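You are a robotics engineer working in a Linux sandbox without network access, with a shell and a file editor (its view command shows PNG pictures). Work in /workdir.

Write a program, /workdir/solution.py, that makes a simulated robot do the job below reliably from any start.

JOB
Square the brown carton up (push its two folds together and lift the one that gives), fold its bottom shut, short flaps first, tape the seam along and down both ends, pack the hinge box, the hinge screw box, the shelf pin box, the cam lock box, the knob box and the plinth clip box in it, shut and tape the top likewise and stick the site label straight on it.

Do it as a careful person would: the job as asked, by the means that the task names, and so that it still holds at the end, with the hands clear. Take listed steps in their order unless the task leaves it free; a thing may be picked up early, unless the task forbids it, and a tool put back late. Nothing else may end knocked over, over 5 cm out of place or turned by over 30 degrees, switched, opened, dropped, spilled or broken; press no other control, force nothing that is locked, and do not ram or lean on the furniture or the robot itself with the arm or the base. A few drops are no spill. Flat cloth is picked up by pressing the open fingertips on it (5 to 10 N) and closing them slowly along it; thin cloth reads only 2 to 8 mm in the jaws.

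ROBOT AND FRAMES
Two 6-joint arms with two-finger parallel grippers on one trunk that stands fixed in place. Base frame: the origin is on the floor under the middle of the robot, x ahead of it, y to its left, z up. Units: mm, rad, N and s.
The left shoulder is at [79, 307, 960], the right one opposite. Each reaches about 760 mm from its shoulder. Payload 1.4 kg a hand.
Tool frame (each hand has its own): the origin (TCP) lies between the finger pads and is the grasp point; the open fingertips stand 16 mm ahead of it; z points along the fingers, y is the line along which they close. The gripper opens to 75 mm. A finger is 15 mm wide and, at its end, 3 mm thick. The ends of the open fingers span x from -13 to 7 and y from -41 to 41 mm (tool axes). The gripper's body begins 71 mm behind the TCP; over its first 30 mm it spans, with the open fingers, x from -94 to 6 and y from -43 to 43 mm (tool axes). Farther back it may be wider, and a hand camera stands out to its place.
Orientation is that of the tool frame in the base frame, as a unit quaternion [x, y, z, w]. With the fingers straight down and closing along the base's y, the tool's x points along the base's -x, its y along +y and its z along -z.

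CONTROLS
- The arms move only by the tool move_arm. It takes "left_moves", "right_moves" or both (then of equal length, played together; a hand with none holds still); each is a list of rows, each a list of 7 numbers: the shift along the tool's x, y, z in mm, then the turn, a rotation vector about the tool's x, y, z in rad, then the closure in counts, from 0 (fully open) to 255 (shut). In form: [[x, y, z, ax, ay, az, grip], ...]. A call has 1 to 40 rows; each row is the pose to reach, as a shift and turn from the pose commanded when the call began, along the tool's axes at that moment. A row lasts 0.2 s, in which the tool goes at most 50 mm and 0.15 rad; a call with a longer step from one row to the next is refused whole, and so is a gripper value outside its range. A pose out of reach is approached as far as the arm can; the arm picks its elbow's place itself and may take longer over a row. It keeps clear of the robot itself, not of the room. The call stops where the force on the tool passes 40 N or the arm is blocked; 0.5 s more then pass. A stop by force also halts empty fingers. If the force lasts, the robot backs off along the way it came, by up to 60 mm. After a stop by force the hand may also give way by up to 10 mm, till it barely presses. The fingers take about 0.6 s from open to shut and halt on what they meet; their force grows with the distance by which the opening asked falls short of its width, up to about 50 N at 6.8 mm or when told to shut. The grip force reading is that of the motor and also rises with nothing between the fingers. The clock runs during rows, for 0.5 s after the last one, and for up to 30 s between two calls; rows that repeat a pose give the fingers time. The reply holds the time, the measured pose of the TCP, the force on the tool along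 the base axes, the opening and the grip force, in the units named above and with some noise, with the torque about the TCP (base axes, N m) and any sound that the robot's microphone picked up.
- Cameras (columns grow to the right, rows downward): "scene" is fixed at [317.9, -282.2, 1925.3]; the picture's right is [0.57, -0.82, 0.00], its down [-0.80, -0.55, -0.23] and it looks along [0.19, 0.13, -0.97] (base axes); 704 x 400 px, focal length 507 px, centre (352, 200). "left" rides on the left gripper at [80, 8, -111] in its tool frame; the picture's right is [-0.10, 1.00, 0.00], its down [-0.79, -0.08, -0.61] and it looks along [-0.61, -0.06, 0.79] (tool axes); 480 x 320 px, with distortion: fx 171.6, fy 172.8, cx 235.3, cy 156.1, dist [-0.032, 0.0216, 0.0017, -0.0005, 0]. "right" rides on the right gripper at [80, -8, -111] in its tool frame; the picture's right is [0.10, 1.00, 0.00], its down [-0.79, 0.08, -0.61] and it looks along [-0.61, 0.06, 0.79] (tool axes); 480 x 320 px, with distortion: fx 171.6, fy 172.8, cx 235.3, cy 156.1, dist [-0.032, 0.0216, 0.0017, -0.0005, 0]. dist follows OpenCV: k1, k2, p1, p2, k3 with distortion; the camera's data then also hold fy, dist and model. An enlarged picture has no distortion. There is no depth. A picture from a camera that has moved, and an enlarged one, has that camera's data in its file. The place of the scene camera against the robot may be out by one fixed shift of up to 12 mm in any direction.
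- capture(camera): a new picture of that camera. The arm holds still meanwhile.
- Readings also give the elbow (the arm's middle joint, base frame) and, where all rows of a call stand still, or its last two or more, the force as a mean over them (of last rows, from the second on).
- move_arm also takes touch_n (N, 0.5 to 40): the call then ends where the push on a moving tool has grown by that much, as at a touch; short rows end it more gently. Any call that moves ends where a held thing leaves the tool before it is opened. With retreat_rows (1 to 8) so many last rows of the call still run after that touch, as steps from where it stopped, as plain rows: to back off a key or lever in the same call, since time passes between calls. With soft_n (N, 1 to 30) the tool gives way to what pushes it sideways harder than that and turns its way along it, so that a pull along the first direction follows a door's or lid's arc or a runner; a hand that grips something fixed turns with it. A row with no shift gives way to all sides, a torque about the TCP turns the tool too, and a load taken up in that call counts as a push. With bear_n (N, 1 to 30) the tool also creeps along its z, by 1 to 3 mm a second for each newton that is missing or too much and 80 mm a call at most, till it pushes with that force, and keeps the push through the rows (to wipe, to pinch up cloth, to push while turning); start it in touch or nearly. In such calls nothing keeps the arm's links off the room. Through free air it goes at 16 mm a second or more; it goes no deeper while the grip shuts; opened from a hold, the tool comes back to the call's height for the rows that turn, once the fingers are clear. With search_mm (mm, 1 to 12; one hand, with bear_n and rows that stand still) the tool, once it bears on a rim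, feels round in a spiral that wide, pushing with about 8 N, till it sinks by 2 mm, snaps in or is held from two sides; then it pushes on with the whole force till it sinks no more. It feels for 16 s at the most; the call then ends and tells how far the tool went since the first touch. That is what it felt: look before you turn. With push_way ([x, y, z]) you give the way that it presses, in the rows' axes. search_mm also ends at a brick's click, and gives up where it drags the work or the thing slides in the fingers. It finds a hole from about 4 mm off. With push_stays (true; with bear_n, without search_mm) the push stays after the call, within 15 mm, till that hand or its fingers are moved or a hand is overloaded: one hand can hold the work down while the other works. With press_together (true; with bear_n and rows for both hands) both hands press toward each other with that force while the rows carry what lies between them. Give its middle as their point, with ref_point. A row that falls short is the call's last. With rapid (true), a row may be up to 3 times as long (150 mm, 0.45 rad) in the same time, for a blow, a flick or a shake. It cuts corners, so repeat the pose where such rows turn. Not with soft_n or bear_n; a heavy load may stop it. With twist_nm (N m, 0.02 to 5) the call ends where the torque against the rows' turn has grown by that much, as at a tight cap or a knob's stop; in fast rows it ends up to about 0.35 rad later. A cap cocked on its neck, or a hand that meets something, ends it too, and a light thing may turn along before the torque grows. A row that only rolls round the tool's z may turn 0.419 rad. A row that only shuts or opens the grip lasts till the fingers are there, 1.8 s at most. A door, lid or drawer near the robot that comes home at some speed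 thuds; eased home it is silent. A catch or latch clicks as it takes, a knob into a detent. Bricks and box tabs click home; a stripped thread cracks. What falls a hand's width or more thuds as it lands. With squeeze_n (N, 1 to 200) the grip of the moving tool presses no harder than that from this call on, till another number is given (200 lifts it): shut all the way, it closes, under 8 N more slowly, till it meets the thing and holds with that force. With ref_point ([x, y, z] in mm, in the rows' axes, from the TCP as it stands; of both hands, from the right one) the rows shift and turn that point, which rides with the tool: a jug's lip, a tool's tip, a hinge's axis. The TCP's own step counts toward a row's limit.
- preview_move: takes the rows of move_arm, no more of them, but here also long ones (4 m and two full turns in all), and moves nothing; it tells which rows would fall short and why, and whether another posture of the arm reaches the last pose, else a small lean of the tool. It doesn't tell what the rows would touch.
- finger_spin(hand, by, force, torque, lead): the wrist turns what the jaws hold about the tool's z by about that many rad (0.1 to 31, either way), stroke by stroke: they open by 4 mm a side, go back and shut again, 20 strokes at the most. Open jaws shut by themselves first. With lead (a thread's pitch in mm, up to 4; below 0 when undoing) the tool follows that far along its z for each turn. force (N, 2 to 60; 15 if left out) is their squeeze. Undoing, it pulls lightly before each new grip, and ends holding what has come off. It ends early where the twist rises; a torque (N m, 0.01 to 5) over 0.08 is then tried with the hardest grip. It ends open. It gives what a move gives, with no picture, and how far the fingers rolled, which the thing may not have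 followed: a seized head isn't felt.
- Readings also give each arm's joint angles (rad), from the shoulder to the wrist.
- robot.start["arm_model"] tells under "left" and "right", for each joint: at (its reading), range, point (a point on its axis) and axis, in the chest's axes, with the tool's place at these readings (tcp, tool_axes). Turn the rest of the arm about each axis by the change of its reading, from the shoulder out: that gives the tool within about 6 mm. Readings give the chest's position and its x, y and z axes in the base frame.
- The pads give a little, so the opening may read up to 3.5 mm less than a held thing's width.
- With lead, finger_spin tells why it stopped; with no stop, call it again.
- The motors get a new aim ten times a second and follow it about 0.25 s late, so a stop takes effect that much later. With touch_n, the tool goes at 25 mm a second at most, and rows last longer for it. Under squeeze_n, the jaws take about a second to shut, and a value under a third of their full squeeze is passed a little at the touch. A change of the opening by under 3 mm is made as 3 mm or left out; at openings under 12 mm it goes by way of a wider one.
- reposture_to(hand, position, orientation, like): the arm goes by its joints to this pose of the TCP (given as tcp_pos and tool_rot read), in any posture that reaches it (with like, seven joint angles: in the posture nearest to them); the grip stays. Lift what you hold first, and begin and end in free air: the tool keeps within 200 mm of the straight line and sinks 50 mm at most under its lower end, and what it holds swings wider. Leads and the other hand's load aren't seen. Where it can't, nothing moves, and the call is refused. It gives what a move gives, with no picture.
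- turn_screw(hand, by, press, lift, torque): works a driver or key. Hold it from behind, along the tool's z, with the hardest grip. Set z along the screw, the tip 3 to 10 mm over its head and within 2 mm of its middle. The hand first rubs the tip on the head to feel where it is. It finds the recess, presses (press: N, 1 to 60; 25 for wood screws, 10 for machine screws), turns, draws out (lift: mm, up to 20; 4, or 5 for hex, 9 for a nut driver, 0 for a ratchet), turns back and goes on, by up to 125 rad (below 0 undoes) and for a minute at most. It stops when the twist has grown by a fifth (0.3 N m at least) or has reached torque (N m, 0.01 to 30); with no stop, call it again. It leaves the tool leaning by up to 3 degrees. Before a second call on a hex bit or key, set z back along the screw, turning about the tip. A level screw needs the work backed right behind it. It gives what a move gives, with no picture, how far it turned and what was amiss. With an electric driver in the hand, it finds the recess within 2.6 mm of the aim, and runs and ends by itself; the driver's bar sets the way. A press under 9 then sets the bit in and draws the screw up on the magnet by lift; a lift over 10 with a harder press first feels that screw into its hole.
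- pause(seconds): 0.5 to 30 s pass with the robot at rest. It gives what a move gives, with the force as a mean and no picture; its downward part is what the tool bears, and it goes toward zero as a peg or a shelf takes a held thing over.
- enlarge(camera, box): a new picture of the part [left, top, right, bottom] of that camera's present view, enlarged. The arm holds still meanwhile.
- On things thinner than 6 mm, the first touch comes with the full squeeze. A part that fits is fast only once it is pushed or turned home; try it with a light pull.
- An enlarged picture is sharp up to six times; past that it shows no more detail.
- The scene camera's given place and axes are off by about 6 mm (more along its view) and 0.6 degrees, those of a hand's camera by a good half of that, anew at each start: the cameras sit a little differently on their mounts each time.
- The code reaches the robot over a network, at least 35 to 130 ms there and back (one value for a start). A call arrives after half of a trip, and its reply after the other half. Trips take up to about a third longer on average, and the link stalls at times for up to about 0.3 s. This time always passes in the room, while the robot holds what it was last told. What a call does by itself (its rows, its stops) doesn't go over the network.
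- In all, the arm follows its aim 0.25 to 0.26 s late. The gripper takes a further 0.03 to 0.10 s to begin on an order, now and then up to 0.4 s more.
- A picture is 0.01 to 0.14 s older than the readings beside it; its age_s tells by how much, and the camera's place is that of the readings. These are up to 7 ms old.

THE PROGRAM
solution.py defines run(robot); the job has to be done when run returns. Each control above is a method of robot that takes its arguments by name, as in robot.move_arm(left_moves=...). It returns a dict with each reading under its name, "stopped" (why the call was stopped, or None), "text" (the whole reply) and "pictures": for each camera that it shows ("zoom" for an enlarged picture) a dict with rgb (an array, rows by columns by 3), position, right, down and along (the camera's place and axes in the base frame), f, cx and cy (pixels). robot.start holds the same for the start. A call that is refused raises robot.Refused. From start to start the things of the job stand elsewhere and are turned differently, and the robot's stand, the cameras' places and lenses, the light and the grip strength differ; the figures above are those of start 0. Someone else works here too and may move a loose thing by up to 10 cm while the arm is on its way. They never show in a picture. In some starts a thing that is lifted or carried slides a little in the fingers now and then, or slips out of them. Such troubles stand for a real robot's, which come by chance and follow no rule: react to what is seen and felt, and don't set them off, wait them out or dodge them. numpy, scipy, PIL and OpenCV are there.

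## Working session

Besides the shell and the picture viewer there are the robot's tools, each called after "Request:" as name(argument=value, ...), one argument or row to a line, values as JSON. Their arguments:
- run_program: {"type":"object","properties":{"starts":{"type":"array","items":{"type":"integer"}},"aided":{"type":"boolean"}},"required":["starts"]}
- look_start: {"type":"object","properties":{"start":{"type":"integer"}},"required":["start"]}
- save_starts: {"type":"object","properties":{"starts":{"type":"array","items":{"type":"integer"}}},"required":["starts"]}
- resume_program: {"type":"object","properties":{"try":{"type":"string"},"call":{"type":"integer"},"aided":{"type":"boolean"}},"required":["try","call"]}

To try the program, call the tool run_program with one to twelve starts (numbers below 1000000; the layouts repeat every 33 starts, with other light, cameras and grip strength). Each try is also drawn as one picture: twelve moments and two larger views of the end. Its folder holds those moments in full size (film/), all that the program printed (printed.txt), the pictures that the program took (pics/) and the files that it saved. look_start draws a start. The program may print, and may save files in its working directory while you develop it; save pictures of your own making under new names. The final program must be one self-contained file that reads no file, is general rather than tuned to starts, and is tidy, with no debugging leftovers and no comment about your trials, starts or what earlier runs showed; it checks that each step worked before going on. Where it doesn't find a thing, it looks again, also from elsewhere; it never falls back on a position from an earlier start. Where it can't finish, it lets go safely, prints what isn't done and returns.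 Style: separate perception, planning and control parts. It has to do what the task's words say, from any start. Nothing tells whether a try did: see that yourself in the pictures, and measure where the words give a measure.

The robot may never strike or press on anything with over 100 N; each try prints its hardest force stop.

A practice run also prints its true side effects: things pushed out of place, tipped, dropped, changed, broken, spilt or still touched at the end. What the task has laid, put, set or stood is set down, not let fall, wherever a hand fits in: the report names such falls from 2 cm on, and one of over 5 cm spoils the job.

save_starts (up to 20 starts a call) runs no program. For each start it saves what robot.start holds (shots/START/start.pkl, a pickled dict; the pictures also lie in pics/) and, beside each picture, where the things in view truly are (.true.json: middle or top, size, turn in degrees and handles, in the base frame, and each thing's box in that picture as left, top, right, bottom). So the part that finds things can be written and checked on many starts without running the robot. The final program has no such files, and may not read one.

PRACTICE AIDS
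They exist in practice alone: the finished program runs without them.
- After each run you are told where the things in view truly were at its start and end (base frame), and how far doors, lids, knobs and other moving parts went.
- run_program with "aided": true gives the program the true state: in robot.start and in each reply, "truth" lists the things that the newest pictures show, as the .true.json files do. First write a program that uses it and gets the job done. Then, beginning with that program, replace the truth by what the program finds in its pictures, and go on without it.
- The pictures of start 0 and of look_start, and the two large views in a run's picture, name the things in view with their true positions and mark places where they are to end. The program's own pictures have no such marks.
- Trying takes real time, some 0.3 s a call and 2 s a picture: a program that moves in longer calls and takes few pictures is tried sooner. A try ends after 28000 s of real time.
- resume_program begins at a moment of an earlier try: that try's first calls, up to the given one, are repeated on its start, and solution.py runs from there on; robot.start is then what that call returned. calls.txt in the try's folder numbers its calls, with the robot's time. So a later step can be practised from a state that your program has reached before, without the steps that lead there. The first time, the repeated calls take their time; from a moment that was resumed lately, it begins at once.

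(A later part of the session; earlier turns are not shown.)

Request:
run_program(
  starts=[0,1,6,7,10,12,13,14],
  aided=true,
)

```text
start 0: the program ran to its end; ended at 472 s after 385 calls; force stops 0; side effects: none; picture: runs/081_start0/film.png
truly, at the start (base frame, mm): hinge box middle [407.0, 112.0, 758.0], turned -112.0 degrees; brown carton inside top [500.0, -270.0, 828.0], turned -90.0 degrees; hinge screw box middle [386.0, -28.0, 756.0], turned 164.0 degrees; shelf pin box middle [461.0, -96.0, 754.0], turned -159.0 degrees; cam lock box middle [628.0, 78.0, 757.0], turned -86.0 degrees; knob box middle [531.0, 67.0, 759.0], turned -2.0 degrees; plinth clip box middle [542.0, -88.0, 757.0], turned -89.0 degrees; site label middle [665.0, -25.0, 815.0], turned -90.0 degrees; brown carton left bottom flap middle [455.0, -235.0, 749.0], turned to 0.0 degrees (shut 90.0, open 0.0); brown carton front bottom flap middle [451.0, -270.0, 742.0], turned to 0.0 degrees (shut 90.0, open 0.0); brown carton left wall middle [545.0, -235.0, 749.0], turned to 2.0 degrees (shut 90.0, open 0.0); brown carton back bottom flap middle [451.0, -440.0, 752.0], turned to 0.0 degrees (shut 90.0, open 0.0); brown carton back wall middle [545.0, -440.0, 752.0], turned to 178.0 degrees (shut 90.0, open 0.0); brown carton left top flap middle [635.0, -235.0, 749.0], turned to 0.0 degrees (shut 90.0, open 0.0); brown carton front top flap middle [639.0, -270.0, 742.0], turned to 0.0 degrees (shut 90.0, open 0.0)
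truly, at the end (base frame, mm): brown carton middle [325.0, -276.0, 876.0], turned -75.0 degrees; hinge box middle [407.0, 112.0, 758.0], turned -112.0 degrees; brown carton inside top [409.0, -253.0, 921.0], turned -75.0 degrees; hinge screw box middle [386.0, -28.0, 756.0], turned 164.0 degrees; shelf pin box middle [457.0, -86.0, 754.0], turned -164.0 degrees; cam lock box middle [628.0, 78.0, 757.0], turned -86.0 degrees; knob box middle [531.0, 67.0, 759.0], turned -2.0 degrees; plinth clip box middle [542.0, -88.0, 757.0], turned -89.0 degrees; site label middle [665.0, -25.0, 815.0], turned -90.0 degrees; brown carton front bottom flap middle [358.0, -266.0, 953.0], turned to 53.3 degrees (shut 90.0, open 0.0); brown carton front top flap middle [326.0, -275.0, 783.0], turned to 1.4 degrees (shut 90.0, open 0.0)
truly, parts that move: brown carton left bottom flap turns from 90 (shut) to 0 (open) degrees: 0 at the start, 0 to 164.5 on the way, 88.9 at the end; brown carton front bottom flap turns from 90 (shut) to 0 (open) degrees: 0 at the start, -1.5 to 90.3 on the way, 53.3 at the end; brown carton left wall turns from 90 (shut) to 0 (open) degrees: 2 at the start, 2 to 135 on the way, 87.9 at the end; brown carton back bottom flap turns from 90 (shut) to 0 (open) degrees: 0 at the start, -1.5 to 90.3 on the way, 53.4 at the end; brown carton back wall turns from 90 (shut) to 0 (open) degrees: 178 at the start, 45 to 178 on the way, 92.1 at the end; brown carton left top flap turns from 90 (shut) to 0 (open) degrees: 0 at the start, 0 to 1.5 on the way, 1.5 at the end; brown carton front top flap turns from 90 (shut) to 0 (open) degrees: 0 at the start, -0.4 to 2.2 on the way, 1.4 at the end; brown carton back top flap turns from 90 (shut) to 0 (open) degrees: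 0 at the start, -0.2 to 2.7 on the way, 0.7 at the end
Trying again, since stopped in row 10 (right hand): the held thing left the tool; the commanded pose is now the measured one.
Trying again, since the hands have no room to work on the tape gun.
Trying again, since the hands have no room to work on the tape gun.
Trying again, since the hands have no room to work on the tape gun.
Trying again, since the hands have no room to work on the tape gun.
Trying again, since the hands have no room to work on the tape gun.
Trying again, since the hands have no room to work on the tape gun.
Trying again, since the hands have no room to work on the tape gun.
Trying again, since the hands have no room to work on the tape gun.
Trying again, since the hands have no room to work on the tape gun.
Trying again, since the hands have no room to work on the tape gun.
Trying again, since the hands have no room to work on the tape gun.
Trying again, since the hands have no room to work on the tape gun.
Trying again, since the hands have no room to work on the tape gun.
Trying again, since the hands have no room to work on the tape gun.
Trying again, since the hands have no room to work on the tape gun.
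Trying again, since the hands have no room to work on the tape gun.
Trying again, since the hands have no room to work on the tape gun.
Trying again, since the hands have no room to work on the tape gun.
Stopped, since the hands have no room to work on the tape gun. Not done: tape the bottom, turn the carton over, pack the boxes, fold the top, tape the top, put the tape gun back, stick the label on, smooth the label down, take the hands away.

start 1: the program ran to its end; ended at 1099 s after 661 calls; force stops 0; side effects: none; picture: runs/081_start1/film.png
truly, at the start (base frame, mm): brown carton middle [385.0, -95.0, 742.0], turned -93.0 degrees; hinge box middle [336.0, 270.0, 758.0], turned -89.0 degrees; brown carton inside top [340.0, -92.0, 828.0], turned -93.0 degrees; hinge screw box middle [264.0, 112.0, 756.0], turned 108.0 degrees; shelf pin box middle [404.0, 91.0, 754.0], turned -110.0 degrees; cam lock box middle [299.0, 385.0, 757.0], turned -45.0 degrees; knob box middle [438.0, 189.0, 759.0], turned 79.0 degrees; plinth clip box middle [453.0, 321.0, 757.0], turned -178.0 degrees; site label middle [574.0, 140.0, 815.0], turned -70.0 degrees; brown carton left bottom flap middle [297.0, -55.0, 749.0], turned to 0.0 degrees (shut 90.0, open 0.0); brown carton front bottom flap middle [291.0, -90.0, 742.0], turned to 0.0 degrees (shut 90.0, open 0.0); brown carton left wall middle [387.0, -60.0, 749.0], turned to 2.0 degrees (shut 90.0, open 0.0); brown carton back bottom flap middle [282.0, -260.0, 752.0], turned to 0.0 degrees (shut 90.0, open 0.0); brown carton left top flap middle [476.0, -64.0, 749.0], turned to 0.0 degrees (shut 90.0, open 0.0); brown carton front top flap middle [479.0, -100.0, 742.0], turned to 0.0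 degrees (shut 90.0, open 0.0); brown carton back wall middle [376.0, -264.0, 752.0], turned to 178.0 degrees (shut 90.0, open 0.0)
truly, at the end (base frame, mm): brown carton middle [585.0, -244.0, 792.0], turned -66.0 degrees; hinge box middle [506.0, -357.0, 765.0], turned -156.0 degrees; brown carton inside top [505.0, -279.0, 748.0], turned -66.0 degrees; hinge screw box middle [570.0, -338.0, 763.0], turned 24.0 degrees; shelf pin box middle [479.0, -290.0, 757.0], turned 24.0 degrees; cam lock box middle [532.0, -269.0, 762.0], turned -156.0 degrees; knob box middle [482.0, -297.0, 797.0], turned 24.0 degrees; plinth clip box middle [537.0, -280.0, 797.0], turned 24.0 degrees; site label middle [466.0, -301.0, 845.0], turned -157.0 degrees
truly, parts that move: brown carton left bottom flap turns from 90 (shut) to 0 (open) degrees: 0 at the start, 0 to 153.6 on the way, 89.7 at the end; brown carton front bottom flap turns from 90 (shut) to 0 (open) degrees: 0 at the start, -1.4 to 90.3 on the way, 90 at the end; brown carton left wall turns from 90 (shut) to 0 (open) degrees: 2 at the start, 2 to 135 on the way, 89.4 at the end; brown carton back bottom flap turns from 90 (shut) to 0 (open) degrees: 0 at the start, -3.8 to 90.3 on the way, 90 at the end; brown carton left top flap turns from 90 (shut) to 0 (open) degrees: 0 at the start, 0 to 163.3 on the way, 89.9 at the end; brown carton front top flap turns from 90 (shut) to 0 (open) degrees: 0 at the start, -2.8 to 90.3 on the way, 90.2 at the end; brown carton back wall turns from 90 (shut) to 0 (open) degrees: 178 at the start, 45 to 178 on the way, 90.6 at the end; brown carton back top flap turns from 90 (shut) to 0 (open) degrees: 0 at the start, 0 to 90.3 on the way, 90.2 at the end
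Trying again, since the knob box is not where it was.
The carton is packed, taped and labelled.

start 6: the program ran to its end; ended at 1042 s after 658 calls; force stops 0; side effects: none; picture: runs/081_start6/film.png
truly, at the start (base frame, mm): brown carton middle [459.0, -214.0, 742.0], turned -100.0 degrees; hinge box middle [340.0, 280.0, 758.0], turned -74.0 degrees; brown carton inside top [415.0, -207.0, 828.0], turned -100.0 degrees; hinge screw box middle [466.0, 149.0, 756.0], turned -168.0 degrees; shelf pin box middle [394.0, 94.0, 754.0], turned 2.0 degrees; cam lock box middle [480.0, 8.0, 757.0], turned 107.0 degrees; knob box middle [643.0, 168.0, 759.0], turned 159.0 degrees; plinth clip box middle [318.0, 106.0, 757.0], turned 102.0 degrees; site label middle [610.0, 3.0, 815.0], turned -55.0 degrees; brown carton left bottom flap middle [376.0, -164.0, 749.0], turned to 0.0 degrees (shut 90.0, open 0.0); brown carton front bottom flap middle [366.0, -198.0, 742.0], turned to 0.0 degrees (shut 90.0, open 0.0); brown carton left wall middle [465.0, -180.0, 749.0], turned to 2.0 degrees (shut 90.0, open 0.0); brown carton back bottom flap middle [338.0, -366.0, 752.0], turned to 0.0 degrees (shut 90.0, open 0.0); brown carton left top flap middle [553.0, -195.0, 749.0], turned to 0.0 degrees (shut 90.0, open 0.0); brown carton front top flap middle [551.0, -230.0, 742.0], turned to 0.0 degrees (shut 90.0, open 0.0); brown carton back wall middle [430.0, -382.0, 752.0], turned to 178.0 degrees (shut 90.0, open 0.0)
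truly, at the end (base frame, mm): brown carton middle [532.0, -280.0, 792.0], turned -67.0 degrees; hinge box middle [450.0, -389.0, 765.0], turned -157.0 degrees; hinge screw box middle [514.0, -371.0, 763.0], turned -157.0 degrees; shelf pin box middle [424.0, -320.0, 757.0], turned 24.0 degrees; cam lock box middle [481.0, -304.0, 762.0], turned 23.0 degrees; plinth clip box middle [481.0, -313.0, 797.0], turned 24.0 degrees; site label middle [410.0, -328.0, 845.0], turned -157.0 degrees; brown carton back wall middle [372.0, -347.0, 792.0], turned to 89.7 degrees (shut 90.0, open 0.0)
truly, parts that move: brown carton left bottom flap turns from 90 (shut) to 0 (open) degrees: 0 at the start, 0 to 152.7 on the way, 89.7 at the end; brown carton front bottom flap turns from 90 (shut) to 0 (open) degrees: 0 at the start, -1.5 to 90.3 on the way, 90 at the end; brown carton left wall turns from 90 (shut) to 0 (open) degrees: 2 at the start, 2 to 135 on the way, 90.3 at the end; brown carton back bottom flap turns from 90 (shut) to 0 (open) degrees: 0 at the start, -4.6 to 90.3 on the way, 90 at the end; brown carton left top flap turns from 90 (shut) to 0 (open) degrees: 0 at the start, -0.1 to 156.3 on the way, 89.9 at the end; brown carton front top flap turns from 90 (shut) to 0 (open) degrees: 0 at the start, -2.1 to 90.3 on the way, 90.2 at the end; brown carton back wall turns from 90 (shut) to 0 (open) degrees: 178 at the start, 45 to 178 on the way, 89.7 at the end; brown carton back top flap turns from 90 (shut) to 0 (open) degrees: 0 at the start, -0.2 to 90.3 on the way, 90.2 at the end
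Trying again, since the plinth clip box is not where it was.
The carton is packed, taped and labelled.

start 7: the program ran to its end; ended at 1030 s after 633 calls; force stops 0; side effects: none; picture: runs/081_start7/film.png
truly, at the start (base frame, mm): brown carton middle [411.0, -120.0, 742.0], turned -90.0 degrees; hinge box middle [405.0, 319.0, 758.0], turned -64.0 degrees; brown carton inside top [366.0, -120.0, 828.0], turned -90.0 degrees; hinge screw box middle [342.0, 158.0, 756.0], turned 165.0 degrees; shelf pin box middle [289.0, 64.0, 754.0], turned 177.0 degrees; cam lock box middle [524.0, 317.0, 757.0], turned -144.0 degrees; knob box middle [295.0, 280.0, 759.0], turned 122.0 degrees; plinth clip box middle [437.0, 108.0, 757.0], turned -72.0 degrees; site label middle [580.0, 127.0, 815.0], turned -111.0 degrees; brown carton left bottom flap middle [321.0, -84.0, 749.0], turned to 0.0 degrees (shut 90.0, open 0.0); brown carton front bottom flap middle [317.0, -119.0, 742.0], turned to 0.0 degrees (shut 90.0, open 0.0); brown carton left wall middle [411.0, -85.0, 749.0], turned to 2.0 degrees (shut 90.0, open 0.0); brown carton back bottom flap middle [316.0, -289.0, 752.0], turned to 0.0 degrees (shut 90.0, open 0.0); brown carton left top flap middle [501.0, -86.0, 749.0], turned to 0.0 degrees (shut 90.0, open 0.0); brown carton front top flap middle [505.0, -121.0, 742.0], turned to 0.0 degrees (shut 90.0, open 0.0); brown carton back wall middle [410.0, -290.0, 752.0], turned to 178.0 degrees (shut 90.0, open 0.0)
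truly, at the end (base frame, mm): brown carton middle [525.0, -254.0, 792.0], turned -66.0 degrees; hinge box middle [448.0, -367.0, 765.0], turned -156.0 degrees; brown carton inside top [446.0, -289.0, 748.0], turned -66.0 degrees; hinge screw box middle [511.0, -345.0, 763.0], turned 25.0 degrees; shelf pin box middle [420.0, -297.0, 757.0], turned 24.0 degrees; cam lock box middle [476.0, -278.0, 762.0], turned -155.0 degrees; knob box middle [423.0, -303.0, 797.0], turned 23.0 degrees; plinth clip box middle [478.0, -289.0, 797.0], turned -154.0 degrees; site label middle [408.0, -305.0, 845.0], turned -156.0 degrees; brown carton back wall middle [367.0, -326.0, 792.0], turned to 90.6 degrees (shut 90.0, open 0.0)
truly, parts that move: brown carton left bottom flap turns from 90 (shut) to 0 (open) degrees: 0 at the start, 0 to 160.8 on the way, 89.7 at the end; brown carton front bottom flap turns from 90 (shut) to 0 (open) degrees: 0 at the start, -1.5 to 90.3 on the way, 90 at the end; brown carton left wall turns from 90 (shut) to 0 (open) degrees: 2 at the start, 2 to 135 on the way, 89.4 at the end; brown carton back bottom flap turns from 90 (shut) to 0 (open) degrees: 0 at the start, -4.4 to 90.3 on the way, 90 at the end; brown carton left top flap turns from 90 (shut) to 0 (open) degrees: 0 at the start, 0 to 160.3 on the way, 90 at the end; brown carton front top flap turns from 90 (shut) to 0 (open) degrees: 0 at the start, -7.9 to 90.3 on the way, 90.2 at the end; brown carton back wall turns from 90 (shut) to 0 (open) degrees: 178 at the start, 45 to 178 on the way, 90.6 at the end; brown carton back top flap turns from 90 (shut) to 0 (open) degrees: 0 at the start, 0 to 90.3 on the way, 90.3 at the end
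Trying again, since the hinge box is not where it was.
The carton is packed, taped and labelled.

start 10: the program ran to its end; ended at 1027 s after 621 calls; force stops 0; side effects: none; picture: runs/081_start10/film.png
truly, at the start (base frame, mm): brown carton middle [495.0, -270.0, 742.0], turned -90.0 degrees; hinge box middle [407.0, 81.0, 758.0], turned -171.0 degrees; brown carton inside top [450.0, -270.0, 828.0], turned -90.0 degrees; hinge screw box middle [382.0, -9.0, 756.0], turned -92.0 degrees; shelf pin box middle [344.0, -81.0, 754.0], turned -53.0 degrees; cam lock box middle [517.0, 96.0, 757.0], turned -121.0 degrees; knob box middle [492.0, -9.0, 759.0], turned -92.0 degrees; plinth clip box middle [492.0, -88.0, 757.0], turned -89.0 degrees; site label middle [615.0, -25.0, 815.0], turned -90.0 degrees; brown carton left bottom flap middle [405.0, -235.0, 749.0], turned to 0.0 degrees (shut 90.0, open 0.0); brown carton front bottom flap middle [401.0, -270.0, 742.0], turned to 0.0 degrees (shut 90.0, open 0.0); brown carton left wall middle [495.0, -235.0, 749.0], turned to 2.0 degrees (shut 90.0, open 0.0); brown carton back bottom flap middle [401.0, -440.0, 752.0], turned to 0.0 degrees (shut 90.0, open 0.0); brown carton back wall middle [495.0, -440.0, 752.0], turned to 178.0 degrees (shut 90.0, open 0.0); brown carton left top flap middle [585.0, -235.0, 749.0], turned to 0.0 degrees (shut 90.0, open 0.0); brown carton front top flap middle [589.0, -270.0, 742.0], turned to 0.0 degrees (shut 90.0, open 0.0)
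truly, at the end (base frame, mm): brown carton middle [543.0, -262.0, 792.0], turned -65.0 degrees; hinge box middle [466.0, -371.0, 765.0], turned 24.0 degrees; hinge screw box middle [529.0, -352.0, 763.0], turned -156.0 degrees; shelf pin box middle [436.0, -305.0, 759.0], turned -153.0 degrees; cam lock box middle [491.0, -285.0, 764.0], turned -152.0 degrees; knob box middle [441.0, -316.0, 799.0], turned -156.0 degrees; plinth clip box middle [496.0, -301.0, 798.0], turned -153.0 degrees; site label middle [426.0, -315.0, 845.0], turned -156.0 degrees; brown carton back wall middle [385.0, -335.0, 792.0], turned to 90.4 degrees (shut 90.0, open 0.0)
truly, parts that move: brown carton left bottom flap turns from 90 (shut) to 0 (open) degrees: 0 at the start, 0 to 162.6 on the way, 89.7 at the end; brown carton front bottom flap turns from 90 (shut) to 0 (open) degrees: 0 at the start, -1.5 to 90.3 on the way, 90 at the end; brown carton left wall turns from 90 (shut) to 0 (open) degrees: 2 at the start, 2 to 135 on the way, 89.6 at the end; brown carton back bottom flap turns from 90 (shut) to 0 (open) degrees: 0 at the start, -2 to 90.3 on the way, 90 at the end; brown carton back wall turns from 90 (shut) to 0 (open) degrees: 178 at the start, 45 to 178 on the way, 90.4 at the end; brown carton left top flap turns from 90 (shut) to 0 (open) degrees: 0 at the start, -1 to 162.9 on the way, 89.9 at the end; brown carton front top flap turns from 90 (shut) to 0 (open) degrees: 0 at the start, -3 to 90.3 on the way, 90.2 at the end; brown carton back top flap turns from 90 (shut) to 0 (open) degrees: 0 at the start, -0.2 to 90.3 on the way, 90.2 at the end
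Trying again, since stopped in row 5 (left hand): the held thing left the tool; the commanded pose is now the measured one.
Trying again, since the knob box is not where it was.
The carton is packed, taped and labelled.

start 12: the program ran to its end; ended at 813 s after 604 calls; force stops 1, the hardest at 40 N; side effects: none; picture: runs/081_start12/film.png
truly, at the start (base frame, mm): brown carton middle [507.0, -183.0, 742.0], turned -64.0 degrees; hinge box middle [573.0, 121.0, 758.0], turned 58.0 degrees; brown carton inside top [467.0, -203.0, 828.0], turned -64.0 degrees; hinge screw box middle [445.0, 152.0, 756.0], turned 109.0 degrees; shelf pin box middle [409.0, 41.0, 754.0], turned -112.0 degrees; cam lock box middle [467.0, 262.0, 757.0], turned -78.0 degrees; knob box middle [531.0, 6.0, 759.0], turned 102.0 degrees; plinth clip box middle [650.0, 257.0, 757.0], turned 68.0 degrees; site label middle [727.0, -18.0, 815.0], turned -58.0 degrees; brown carton left bottom flap middle [411.0, -191.0, 749.0], turned to 0.0 degrees (shut 90.0, open 0.0); brown carton front bottom flap middle [423.0, -225.0, 742.0], turned to 0.0 degrees (shut 90.0, open 0.0); brown carton left wall middle [492.0, -152.0, 749.0], turned to 2.0 degrees (shut 90.0, open 0.0); brown carton left top flap middle [572.0, -112.0, 749.0], turned to 0.0 degrees (shut 90.0, open 0.0); brown carton front top flap middle [591.0, -142.0, 742.0], turned to 0.0 degrees (shut 90.0, open 0.0); brown carton back bottom flap middle [498.0, -377.0, 752.0], turned to 0.0 degrees (shut 90.0, open 0.0); brown carton back wall middle [582.0, -335.0, 752.0], turned to 178.0 degrees (shut 90.0, open 0.0)
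truly, at the end (base frame, mm): brown carton middle [396.0, -317.0, 876.0], turned -83.0 degrees; hinge box middle [573.0, 121.0, 758.0], turned 58.0 degrees; brown carton inside top [482.0, -307.0, 921.0], turned -83.0 degrees; hinge screw box middle [445.0, 152.0, 756.0], turned 109.0 degrees; shelf pin box middle [409.0, 41.0, 754.0], turned -112.0 degrees; cam lock box middle [467.0, 262.0, 757.0], turned -78.0 degrees; knob box middle [531.0, 6.0, 759.0], turned 102.0 degrees; plinth clip box middle [650.0, 257.0, 757.0], turned 68.0 degrees; site label middle [727.0, -18.0, 815.0], turned -58.0 degrees
truly, parts that move: brown carton left bottom flap turns from 90 (shut) to 0 (open) degrees: 0 at the start, -0.2 to 163.3 on the way, 90.4 at the end; brown carton front bottom flap turns from 90 (shut) to 0 (open) degrees: 0 at the start, -1.4 to 90.3 on the way, 90.3 at the end; brown carton left wall turns from 90 (shut) to 0 (open) degrees: 2 at the start, 2 to 135 on the way, 90.2 at the end; brown carton left top flap turns from 90 (shut) to 0 (open) degrees: 0 at the start, 0 to 0.2 on the way, 0.2 at the end; brown carton front top flap turns from 90 (shut) to 0 (open) degrees: 0 at the start, -10.7 to 2.5 on the way, 1.3 at the end; brown carton back bottom flap turns from 90 (shut) to 0 (open) degrees: 0 at the start, -2.2 to 90.3 on the way, 90.3 at the end; brown carton back wall turns from 90 (shut) to 0 (open) degrees: 178 at the start, 45 to 178 on the way, 89.8 at the end; brown carton right bottom flap turns from 90 (shut) to 0 (open) degrees: -0 at the start, -0 to 167.9 on the way, 90.5 at the end
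Trying again, since stopped in row 18 (left hand): the force on the tool passed its limit at 40 N (the readings are from after the stop); the commanded pose is now the measured one.
Trying again, since the carton is not where it was.
Trying again, since the tape did not stick.
Trying again, since the tape did not stick.
Trying again, since the tape did not stick.
Trying again, since the tape did not stick.
Trying again, since the left hand cannot reach that far.
Trying again, since the left hand cannot reach that far.
Stopped, since the left hand cannot reach that far. Not done: tape the bottom, turn the carton over, pack the boxes, fold the top, tape the top, put the tape gun back, stick the label on, smooth the label down, take the hands away.

start 13: the program ran to its end; ended at 607 s after 378 calls; force stops 0; side effects: none; picture: runs/081_start13/film.png
truly, at the start (base frame, mm): brown carton middle [395.0, -220.0, 742.0], turned -90.0 degrees; hinge box middle [438.0, 201.0, 758.0], turned 6.0 degrees; brown carton inside top [350.0, -220.0, 828.0], turned -90.0 degrees; hinge screw box middle [255.0, 36.0, 756.0], turned -116.0 degrees; shelf pin box middle [282.0, -38.0, 754.0], turned -89.0 degrees; cam lock box middle [386.0, 72.0, 757.0], turned 141.0 degrees; knob box middle [291.0, 173.0, 759.0], turned -16.0 degrees; plinth clip box middle [392.0, -38.0, 757.0], turned -89.0 degrees; site label middle [515.0, 25.0, 815.0], turned -90.0 degrees; brown carton left bottom flap middle [305.0, -185.0, 749.0], turned to 0.0 degrees (shut 90.0, open 0.0); brown carton front bottom flap middle [301.0, -220.0, 742.0], turned to 0.0 degrees (shut 90.0, open 0.0); brown carton left wall middle [395.0, -185.0, 749.0], turned to 2.0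 degrees (shut 90.0, open 0.0); brown carton back bottom flap middle [301.0, -390.0, 752.0], turned to 0.0 degrees (shut 90.0, open 0.0); brown carton back wall middle [395.0, -390.0, 752.0], turned to 178.0 degrees (shut 90.0, open 0.0); brown carton left top flap middle [485.0, -185.0, 749.0], turned to 0.0 degrees (shut 90.0, open 0.0); brown carton front top flap middle [489.0, -220.0, 742.0], turned to 0.0 degrees (shut 90.0, open 0.0)
truly, at the end (base frame, mm): brown carton middle [525.0, -267.0, 792.0], turned -66.0 degrees; hinge box middle [364.0, 182.0, 776.0], turned -64.0 degrees; brown carton inside top [446.0, -303.0, 748.0], turned -66.0 degrees; hinge screw box middle [255.0, 36.0, 756.0], turned -116.0 degrees; shelf pin box middle [282.0, -38.0, 754.0], turned -89.0 degrees; cam lock box middle [386.0, 72.0, 757.0], turned 141.0 degrees; knob box middle [290.0, 173.0, 759.0], turned -16.0 degrees; plinth clip box middle [392.0, -38.0, 757.0], turned -89.0 degrees; site label middle [515.0, 25.0, 815.0], turned -90.0 degrees; brown carton back top flap middle [368.0, -340.0, 886.0], turned to 0.8 degrees (shut 90.0, open 0.0); brown carton back wall middle [368.0, -340.0, 792.0], turned to 90.8 degrees (shut 90.0, open 0.0)
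truly, parts that move: brown carton left bottom flap turns from 90 (shut) to 0 (open) degrees: 0 at the start, 0 to 152.3 on the way, 90 at the end; brown carton front bottom flap turns from 90 (shut) to 0 (open) degrees: 0 at the start, -1.5 to 90.3 on the way, 90.2 at the end; brown carton left wall turns from 90 (shut) to 0 (open) degrees: 2 at the start, 2 to 135 on the way, 89.2 at the end; brown carton back bottom flap turns from 90 (shut) to 0 (open) degrees: 0 at the start, -3.9 to 90.3 on the way, 90.2 at the end; brown carton back wall turns from 90 (shut) to 0 (open) degrees: 178 at the start, 45 to 178 on the way, 90.8 at the end; brown carton left top flap turns from 90 (shut) to 0 (open) degrees: 0 at the start, -0.1 to 0 on the way, -0.1 at the end; brown carton front top flap turns from 90 (shut) to 0 (open) degrees: 0 at the start, -2.3 to 1.6 on the way, 1.2 at the end; brown carton back top flap turns from 90 (shut) to 0 (open) degrees: 0 at the start, 0 to 1.5 on the way, 0.8 at the end
Trying again, since the hinge box is not where it was.
Trying again, since stopped in row 6 (left hand): the held thing left the tool; the commanded pose is now the measured one.
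Trying again, since the hinge box is not where it was.
Stopped, since the hinge box is not to be seen. Not done: pack the boxes, fold the top, tape the top, put the tape gun back, stick the label on, smooth the label down, take the hands away.

start 14: the program ran to its end; ended at 1109 s after 677 calls; force stops 0; side effects: none; picture: runs/081_start14/film.png
truly, at the start (base frame, mm): brown carton middle [543.0, -229.0, 742.0], turned -100.0 degrees; hinge box middle [550.0, 87.0, 758.0], turned 39.0 degrees; brown carton inside top [499.0, -221.0, 828.0], turned -100.0 degrees; hinge screw box middle [407.0, -43.0, 756.0], turned -27.0 degrees; shelf pin box middle [427.0, 45.0, 754.0], turned -85.0 degrees; cam lock box middle [732.0, 103.0, 757.0], turned -158.0 degrees; knob box middle [546.0, -20.0, 759.0], turned 63.0 degrees; plinth clip box middle [458.0, 199.0, 757.0], turned -160.0 degrees; site label middle [691.0, -26.0, 815.0], turned -105.0 degrees; brown carton front bottom flap middle [451.0, -212.0, 742.0], turned to 0.0 degrees (shut 90.0, open 0.0); brown carton left bottom flap middle [461.0, -178.0, 749.0], turned to 0.0 degrees (shut 90.0, open 0.0); brown carton back bottom flap middle [420.0, -379.0, 752.0], turned to 0.0 degrees (shut 90.0, open 0.0); brown carton left wall middle [550.0, -195.0, 749.0], turned to 2.0 degrees (shut 90.0, open 0.0); brown carton back wall middle [512.0, -396.0, 752.0], turned to 178.0 degrees (shut 90.0, open 0.0); brown carton left top flap middle [638.0, -211.0, 749.0], turned to 0.0 degrees (shut 90.0, open 0.0); brown carton front top flap middle [636.0, -246.0, 742.0], turned to 0.0 degrees (shut 90.0, open 0.0)
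truly, at the end (base frame, mm): brown carton middle [551.0, -286.0, 792.0], turned -67.0 degrees; hinge box middle [473.0, -397.0, 765.0], turned 21.0 degrees; brown carton inside top [472.0, -320.0, 748.0], turned -67.0 degrees; hinge screw box middle [537.0, -376.0, 763.0], turned -158.0 degrees; shelf pin box middle [446.0, -327.0, 757.0], turned -156.0 degrees; knob box middle [449.0, -334.0, 797.0], turned 22.0 degrees; plinth clip box middle [500.0, -324.0, 802.0], turned 113.0 degrees; site label middle [433.0, -338.0, 845.0], turned -157.0 degrees; brown carton back wall middle [392.0, -354.0, 792.0], turned to 90.2 degrees (shut 90.0, open 0.0)
truly, parts that move: brown carton front bottom flap turns from 90 (shut) to 0 (open) degrees: 0 at the start, -1.4 to 90.3 on the way, 90 at the end; brown carton left bottom flap turns from 90 (shut) to 0 (open) degrees: 0 at the start, 0 to 163.5 on the way, 89.7 at the end; brown carton back bottom flap turns from 90 (shut) to 0 (open) degrees: 0 at the start, -4.8 to 90.3 on the way, 90 at the end; brown carton left wall turns from 90 (shut) to 0 (open) degrees: 2 at the start, 2 to 135 on the way, 89.8 at the end; brown carton back wall turns from 90 (shut) to 0 (open) degrees: 178 at the start, 45 to 178 on the way, 90.2 at the end; brown carton left top flap turns from 90 (shut) to 0 (open) degrees: 0 at the start, -1.5 to 158.2 on the way, 89.9 at the end; brown carton front top flap turns from 90 (shut) to 0 (open) degrees: 0 at the start, -5.6 to 90.3 on the way, 90.2 at the end; brown carton back top flap turns from 90 (shut) to 0 (open) degrees: 0 at the start, -0.3 to 90.3 on the way, 90.2 at the end
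Trying again, since the knob box is not where it was.
Trying again, since the fingers did not close on the plinth clip box as they should.
Trying again, since the plinth clip box is not where it was.
Trying again, since a long flap got away.
The carton is packed, taped and labelled.
```

```bash
cd /workdir; ls runs | tail -12; wc -l dev/*.py; cat runs/081_start0/log.txt | cut -c1-220 | tail -120
```

```text
079_start6
079_start7
079_start9
080_start6
081_start0
081_start1
081_start10
081_start12
081_start13
081_start14
081_start6
081_start7
   129 dev/a_geometry.py
   138 dev/b_arm.py
    10 dev/build.py
   158 dev/c_space.py
   218 dev/d_vision.py
   114 dev/devtools.py
    36 dev/dry.py
   430 dev/e_things.py
     9 dev/ed.py
    94 dev/f_calibration.py
   585 dev/g_moves.py
   282 dev/h_planner.py
    22 dev/lay_check.py
   190 dev/m_rig.py
    29 dev/mklay.py
   182 dev/n_lookout.py
    41 dev/off.py
    13 dev/p1.py
    19 dev/p2.py
    10 dev/p3.py
   547 dev/p_skills.py
    15 dev/q1.py
    13 dev/q2.py
    18 dev/q3.py
    20 dev/q4.py
     8 dev/q5.py
    37 dev/s1.py
    18 dev/t.py
    20 dev/t2.py
    31 dev/t3.py
    18 dev/t4.py
    14 dev/t5.py
    86 dev/z_job.py
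  3554 total
plan GunHold(105) -5.77
TROUBLE 213 the hands have no room to work on the tape gun
    truth: carton 382,-331,876 yaw -68.0 tilt 90, bbf 90, bw 92, fbf 90, lbf 90, lw 88, rbf 92
[219]  saw tape gun by srl [0.55, 0.87] at 576,-666/48 moved 0,0/-0.1
plan GunHold(105) -5.77
TROUBLE 219 the hands have no room to work on the tape gun
    truth: carton 382,-331,876 yaw -68.0 tilt 90, bbf 90, bw 92, fbf 90, lbf 90, lw 88, rbf 92
[225]  saw tape gun by srl [0.56, 0.88] at 575,-666/48 moved 0,0/0.1
plan GunHold(105) -5.77
TROUBLE 225 the hands have no room to work on the tape gun
    truth: carton 382,-331,876 yaw -68.0 tilt 90, bbf 90, bw 92, fbf 90, lbf 90, lw 88, rbf 92
[231]  saw tape gun by srl [0.56, 0.83] at 575,-666/48 moved 0,0/-0.1
plan GunHold(105) -5.77
TROUBLE 231 the hands have no room to work on the tape gun
    truth: carton 382,-331,876 yaw -68.0 tilt 90, bbf 90, bw 92, fbf 90, lbf 90, lw 88, rbf 92
TROUBLE 234 the hands have no room to work on the tape gun
    truth: carton 382,-331,876 yaw -68.0 tilt 90, bbf 90, bw 92, fbf 90, lbf 90, lw 88, rbf 92
[240]  saw carton by sl [0.35, 0.68] at 455,-270/30 moved -9,26/8.2 spread 88 flaps 83,71,95,65
[240]  saw carton by sl [0.35, 0.83] at 455,-269/30 moved -9,26/8.3 spread 88 flaps 90,71,53,53
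plan Clasp(78 90 -68) 1.00
[244]  saw carton by sr [0.33, 0.83] at 455,-269/30 moved -1,0/-0.1 spread 89 flaps 90,74,54,52
[246] flat | l tip 421,-218,985 lag 2,-1,-2 push -1,2,1 g60.5 | r tip 484,-333,934 lag 24,9,61 push 2,1,-21 g45.3
[249]  saw carton by srl [0.32, 0.7] at 456,-270/30 moved 1,0/0.2 spread 88 flaps 90,90,90,88
[249]  saw carton by srl [0.3, 0.7] at 456,-270/30 moved 2,0/0.3 spread 88 flaps 90,90,53,87
[249]  saw carton by srl [0.28, 0.58] at 455,-269/30 moved 1,1/0.2 spread 89 flaps 90,90,90,40
[249]  saw carton by srl [0.28, 0.53] at 456,-269/30 moved 1,0/0.4 spread 88 flaps 90,90,44,48
    truth: carton 378,-313,876 yaw -60.0 tilt 90, bbf 83, bw 92, fbf 90, lbf 90, lw 88, rbf 92, rw 88
[253] pressed | l tip 430,-225,921 lag 61,-92,165 push 1,-1,-18 g40.5
   press [ -0.7  53.9 -13.2]
    truth: carton 378,-313,876 yaw -60.0 tilt 90, bbf 90, bw 92, fbf 90, lbf 90, lw 88, rbf 92
plan GunHold(105) -5.77
TROUBLE 254 the hands have no room to work on the tape gun
    truth: carton 378,-313,876 yaw -60.0 tilt 90, bbf 90, bw 92, fbf 90, lbf 90, lw 88, rbf 92
[260]  saw tape gun by srl [0.58, 0.8] at 576,-666/48 moved 1,0/0.2
plan GunHold(105) -5.77
TROUBLE 260 the hands have no room to work on the tape gun
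    truth: carton 378,-313,876 yaw -60.0 tilt 90, bbf 90, bw 92, fbf 90, lbf 90, lw 88, rbf 92
[266]  saw tape gun by srl [0.58, 0.79] at 577,-666/48 moved 0,0/-0.0
plan GunHold(105) -5.77
TROUBLE 266 the hands have no room to work on the tape gun
    truth: carton 378,-313,876 yaw -60.0 tilt 90, bbf 90, bw 92, fbf 90, lbf 90, lw 88, rbf 92
[272]  saw tape gun by srl [0.58, 0.79] at 577,-666/48 moved 0,0/-0.0
plan GunHold(105) -5.77
TROUBLE 272 the hands have no room to work on the tape gun
    truth: carton 378,-313,876 yaw -60.0 tilt 90, bbf 90, bw 92, fbf 90, lbf 90, lw 88, rbf 92
[278]  saw tape gun by srl [0.58, 0.79] at 577,-666/48 moved 0,0/0.1
plan GunHold(105) -5.77
TROUBLE 278 the hands have no room to work on the tape gun
    truth: carton 378,-313,876 yaw -60.0 tilt 90, bbf 90, bw 92, fbf 90, lbf 90, lw 88, rbf 92
TROUBLE 281 the hands have no room to work on the tape gun
    truth: carton 378,-313,876 yaw -60.0 tilt 90, bbf 90, bw 92, fbf 90, lbf 90, lw 88, rbf 92
[288]  saw carton by srl [0.34, 0.81] at 433,-264/23 moved -22,5/-6.9 spread 89 flaps 72,73,74,53
[288]  saw carton by srl [0.33, 0.89] at 433,-263/23 moved -23,6/-7.0 spread 88 flaps 73,83,52,52
plan Clasp(78 90 -68) 1.00
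[292]  saw carton by srl [0.32, 0.86] at 433,-263/23 moved 0,0/0.0 spread 88 flaps 80,85,52,52
[294] flat | l tip 401,-200,984 lag 2,-2,-3 push -2,3,1 g60.6 | r tip 454,-329,934 lag 28,8,56 push 2,1,-22 g44.6
[297]  saw carton by srl [0.32, 0.73] at 432,-263/23 moved -1,0/-0.0 spread 88 flaps 90,90,89,90
[297]  saw carton by srl [0.3, 0.74] at 433,-264/23 moved 0,0/0.0 spread 88 flaps 90,88,52,88
[297]  saw carton by srl [0.29, 0.6] at 432,-263/23 moved -1,0/-0.0 spread 88 flaps 90,90,89,46
[297]  saw carton by srl [0.29, 0.6] at 433,-264/23 moved 0,0/-0.0 spread 88 flaps 90,90,52,47
    truth: carton 350,-297,876 yaw -67.0 tilt 90, bbf 82, bw 92, fbf 90, lbf 90, lw 88, rbf 92, rw 88
[300] pressed | l tip 411,-217,921 lag 62,-94,161 push 1,-2,-18 g39.7
   press [ -1.7  53.8 -13.4]
    truth: carton 351,-297,876 yaw -67.0 tilt 90, bbf 90, bw 92, fbf 90, lbf 90, lw 88, rbf 92
plan GunHold(105) -5.77
TROUBLE 301 the hands have no room to work on the tape gun
    truth: carton 351,-297,876 yaw -67.0 tilt 90, bbf 90, bw 92, fbf 90, lbf 90, lw 88, rbf 92
[307]  saw tape gun by srl [0.58, 0.87] at 577,-666/48 moved 0,0/0.0
plan GunHold(105) -5.77
TROUBLE 307 the hands have no room to work on the tape gun
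    truth: carton 351,-297,876 yaw -67.0 tilt 90, bbf 90, bw 92, fbf 90, lbf 90, lw 88, rbf 92
[313]  saw tape gun by srl [0.58, 0.86] at 577,-666/48 moved 0,0/0.0
plan GunHold(105) -5.77
TROUBLE 313 the hands have no room to work on the tape gun
    truth: carton 351,-297,876 yaw -67.0 tilt 90, bbf 90, bw 92, fbf 90, lbf 90, lw 88, rbf 92
[319]  saw tape gun by srl [0.59, 0.87] at 577,-666/48 moved 0,0/-0.0
plan GunHold(105) -5.77
TROUBLE 319 the hands have no room to work on the tape gun
    truth: carton 351,-297,876 yaw -67.0 tilt 90, bbf 90, bw 92, fbf 90, lbf 90, lw 88, rbf 92
[325]  saw tape gun by srl [0.59, 0.86] at 577,-666/48 moved 0,0/-0.0
plan GunHold(105) -5.77
TROUBLE 325 the hands have no room to work on the tape gun
    truth: carton 351,-297,876 yaw -67.0 tilt 90, bbf 90, bw 92, fbf 90, lbf 90, lw 88, rbf 92
TROUBLE 328 the hands have no room to work on the tape gun
    truth: carton 351,-297,876 yaw -67.0 tilt 90, bbf 90, bw 92, fbf 90, lbf 90, lw 88, rbf 92
[335]  saw carton by srl [0.36, 0.84] at 423,-259/19 moved -9,5/-4.2 spread 88 flaps 62,83,58,53
[335]  saw carton by srl [0.35, 0.89] at 423,-258/19 moved -10,5/-4.1 spread 88 flaps 80,84,53,52
plan Clasp(84 90 -68) 1.00
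[339]  saw carton by srl [0.34, 0.89] at 422,-258/19 moved 0,0/-0.0 spread 88 flaps 80,85,53,54
[341] flat | l tip 386,-184,986 lag 2,-1,0 push -1,2,1 g39.7 | r tip 443,-325,932 lag 22,8,50 push 1,0,-21 g45.4
[344]  saw carton by srl [0.35, 0.78] at 420,-259/19 moved -2,-1/-0.4 spread 88 flaps 90,90,90,87
[344]  saw carton by srl [0.33, 0.79] at 421,-259/19 moved -2,-1/-0.3 spread 87 flaps 90,88,47,86
[344]  saw carton by srl [0.31, 0.66] at 420,-259/19 moved -2,-1/-0.4 spread 88 flaps 90,90,90,45
[344]  saw carton by srl [0.32, 0.63] at 420,-259/19 moved -2,-1/-0.3 spread 87 flaps 90,90,47,45
    truth: carton 336,-287,876 yaw -71.0 tilt 90, bbf 86, bw 92, fbf 90, lbf 90, lw 88, rbf 92, rw 88
[347] pressed | l tip 403,-212,921 lag 63,-94,158 push 0,-1,-17 g39.7
   press [ -1.4  52.9 -13.7]
    truth: carton 333,-286,876 yaw -71.0 tilt 89, bbf 90, bw 92, fbf 90, lbf 90, lw 88, rbf 92
plan GunHold(105) -5.77
TROUBLE 348 the hands have no room to work on the tape gun
    truth: carton 333,-286,876 yaw -71.0 tilt 89, bbf 90, bw 92, fbf 90, lbf 90, lw 88, rbf 92
[354]  saw tape gun by srl [0.58, 0.89] at 576,-666/48 moved 0,0/0.1
plan GunHold(105) -5.77
TROUBLE 354 the hands have no room to work on the tape gun
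    truth: carton 333,-286,876 yaw -71.0 tilt 89, bbf 90, bw 92, fbf 90, lbf 90, lw 88, rbf 92
[360]  saw tape gun by srl [0.58, 0.88] at 576,-666/48 moved 0,0/-0.0
plan GunHold(105) -5.77
TROUBLE 360 the hands have no room to work on the tape gun
    truth: carton 333,-286,876 yaw -71.0 tilt 89, bbf 90, bw 92, fbf 90, lbf 90, lw 88, rbf 92
[366]  saw tape gun by srl [0.58, 0.88] at 576,-666/48 moved 0,0/-0.0
plan GunHold(105) -5.77
TROUBLE 366 the hands have no room to work on the tape gun
    truth: carton 333,-286,876 yaw -71.0 tilt 89, bbf 90, bw 92, fbf 90, lbf 90, lw 88, rbf 92
[372]  saw tape gun by srl [0.58, 0.89] at 576,-666/48 moved 0,0/-0.0
plan GunHold(105) -5.77
TROUBLE 372 the hands have no room to work on the tape gun
    truth: carton 333,-286,876 yaw -71.0 tilt 89, bbf 90, bw 92, fbf 90, lbf 90, lw 88, rbf 92
TROUBLE 375 the hands have no room to work on the tape gun
    truth: carton 333,-286,876 yaw -71.0 tilt 89, bbf 90, bw 92, fbf 90, lbf 90, lw 88, rbf 92
GAVE UP 379 the hands have no room to work on the tape gun
```

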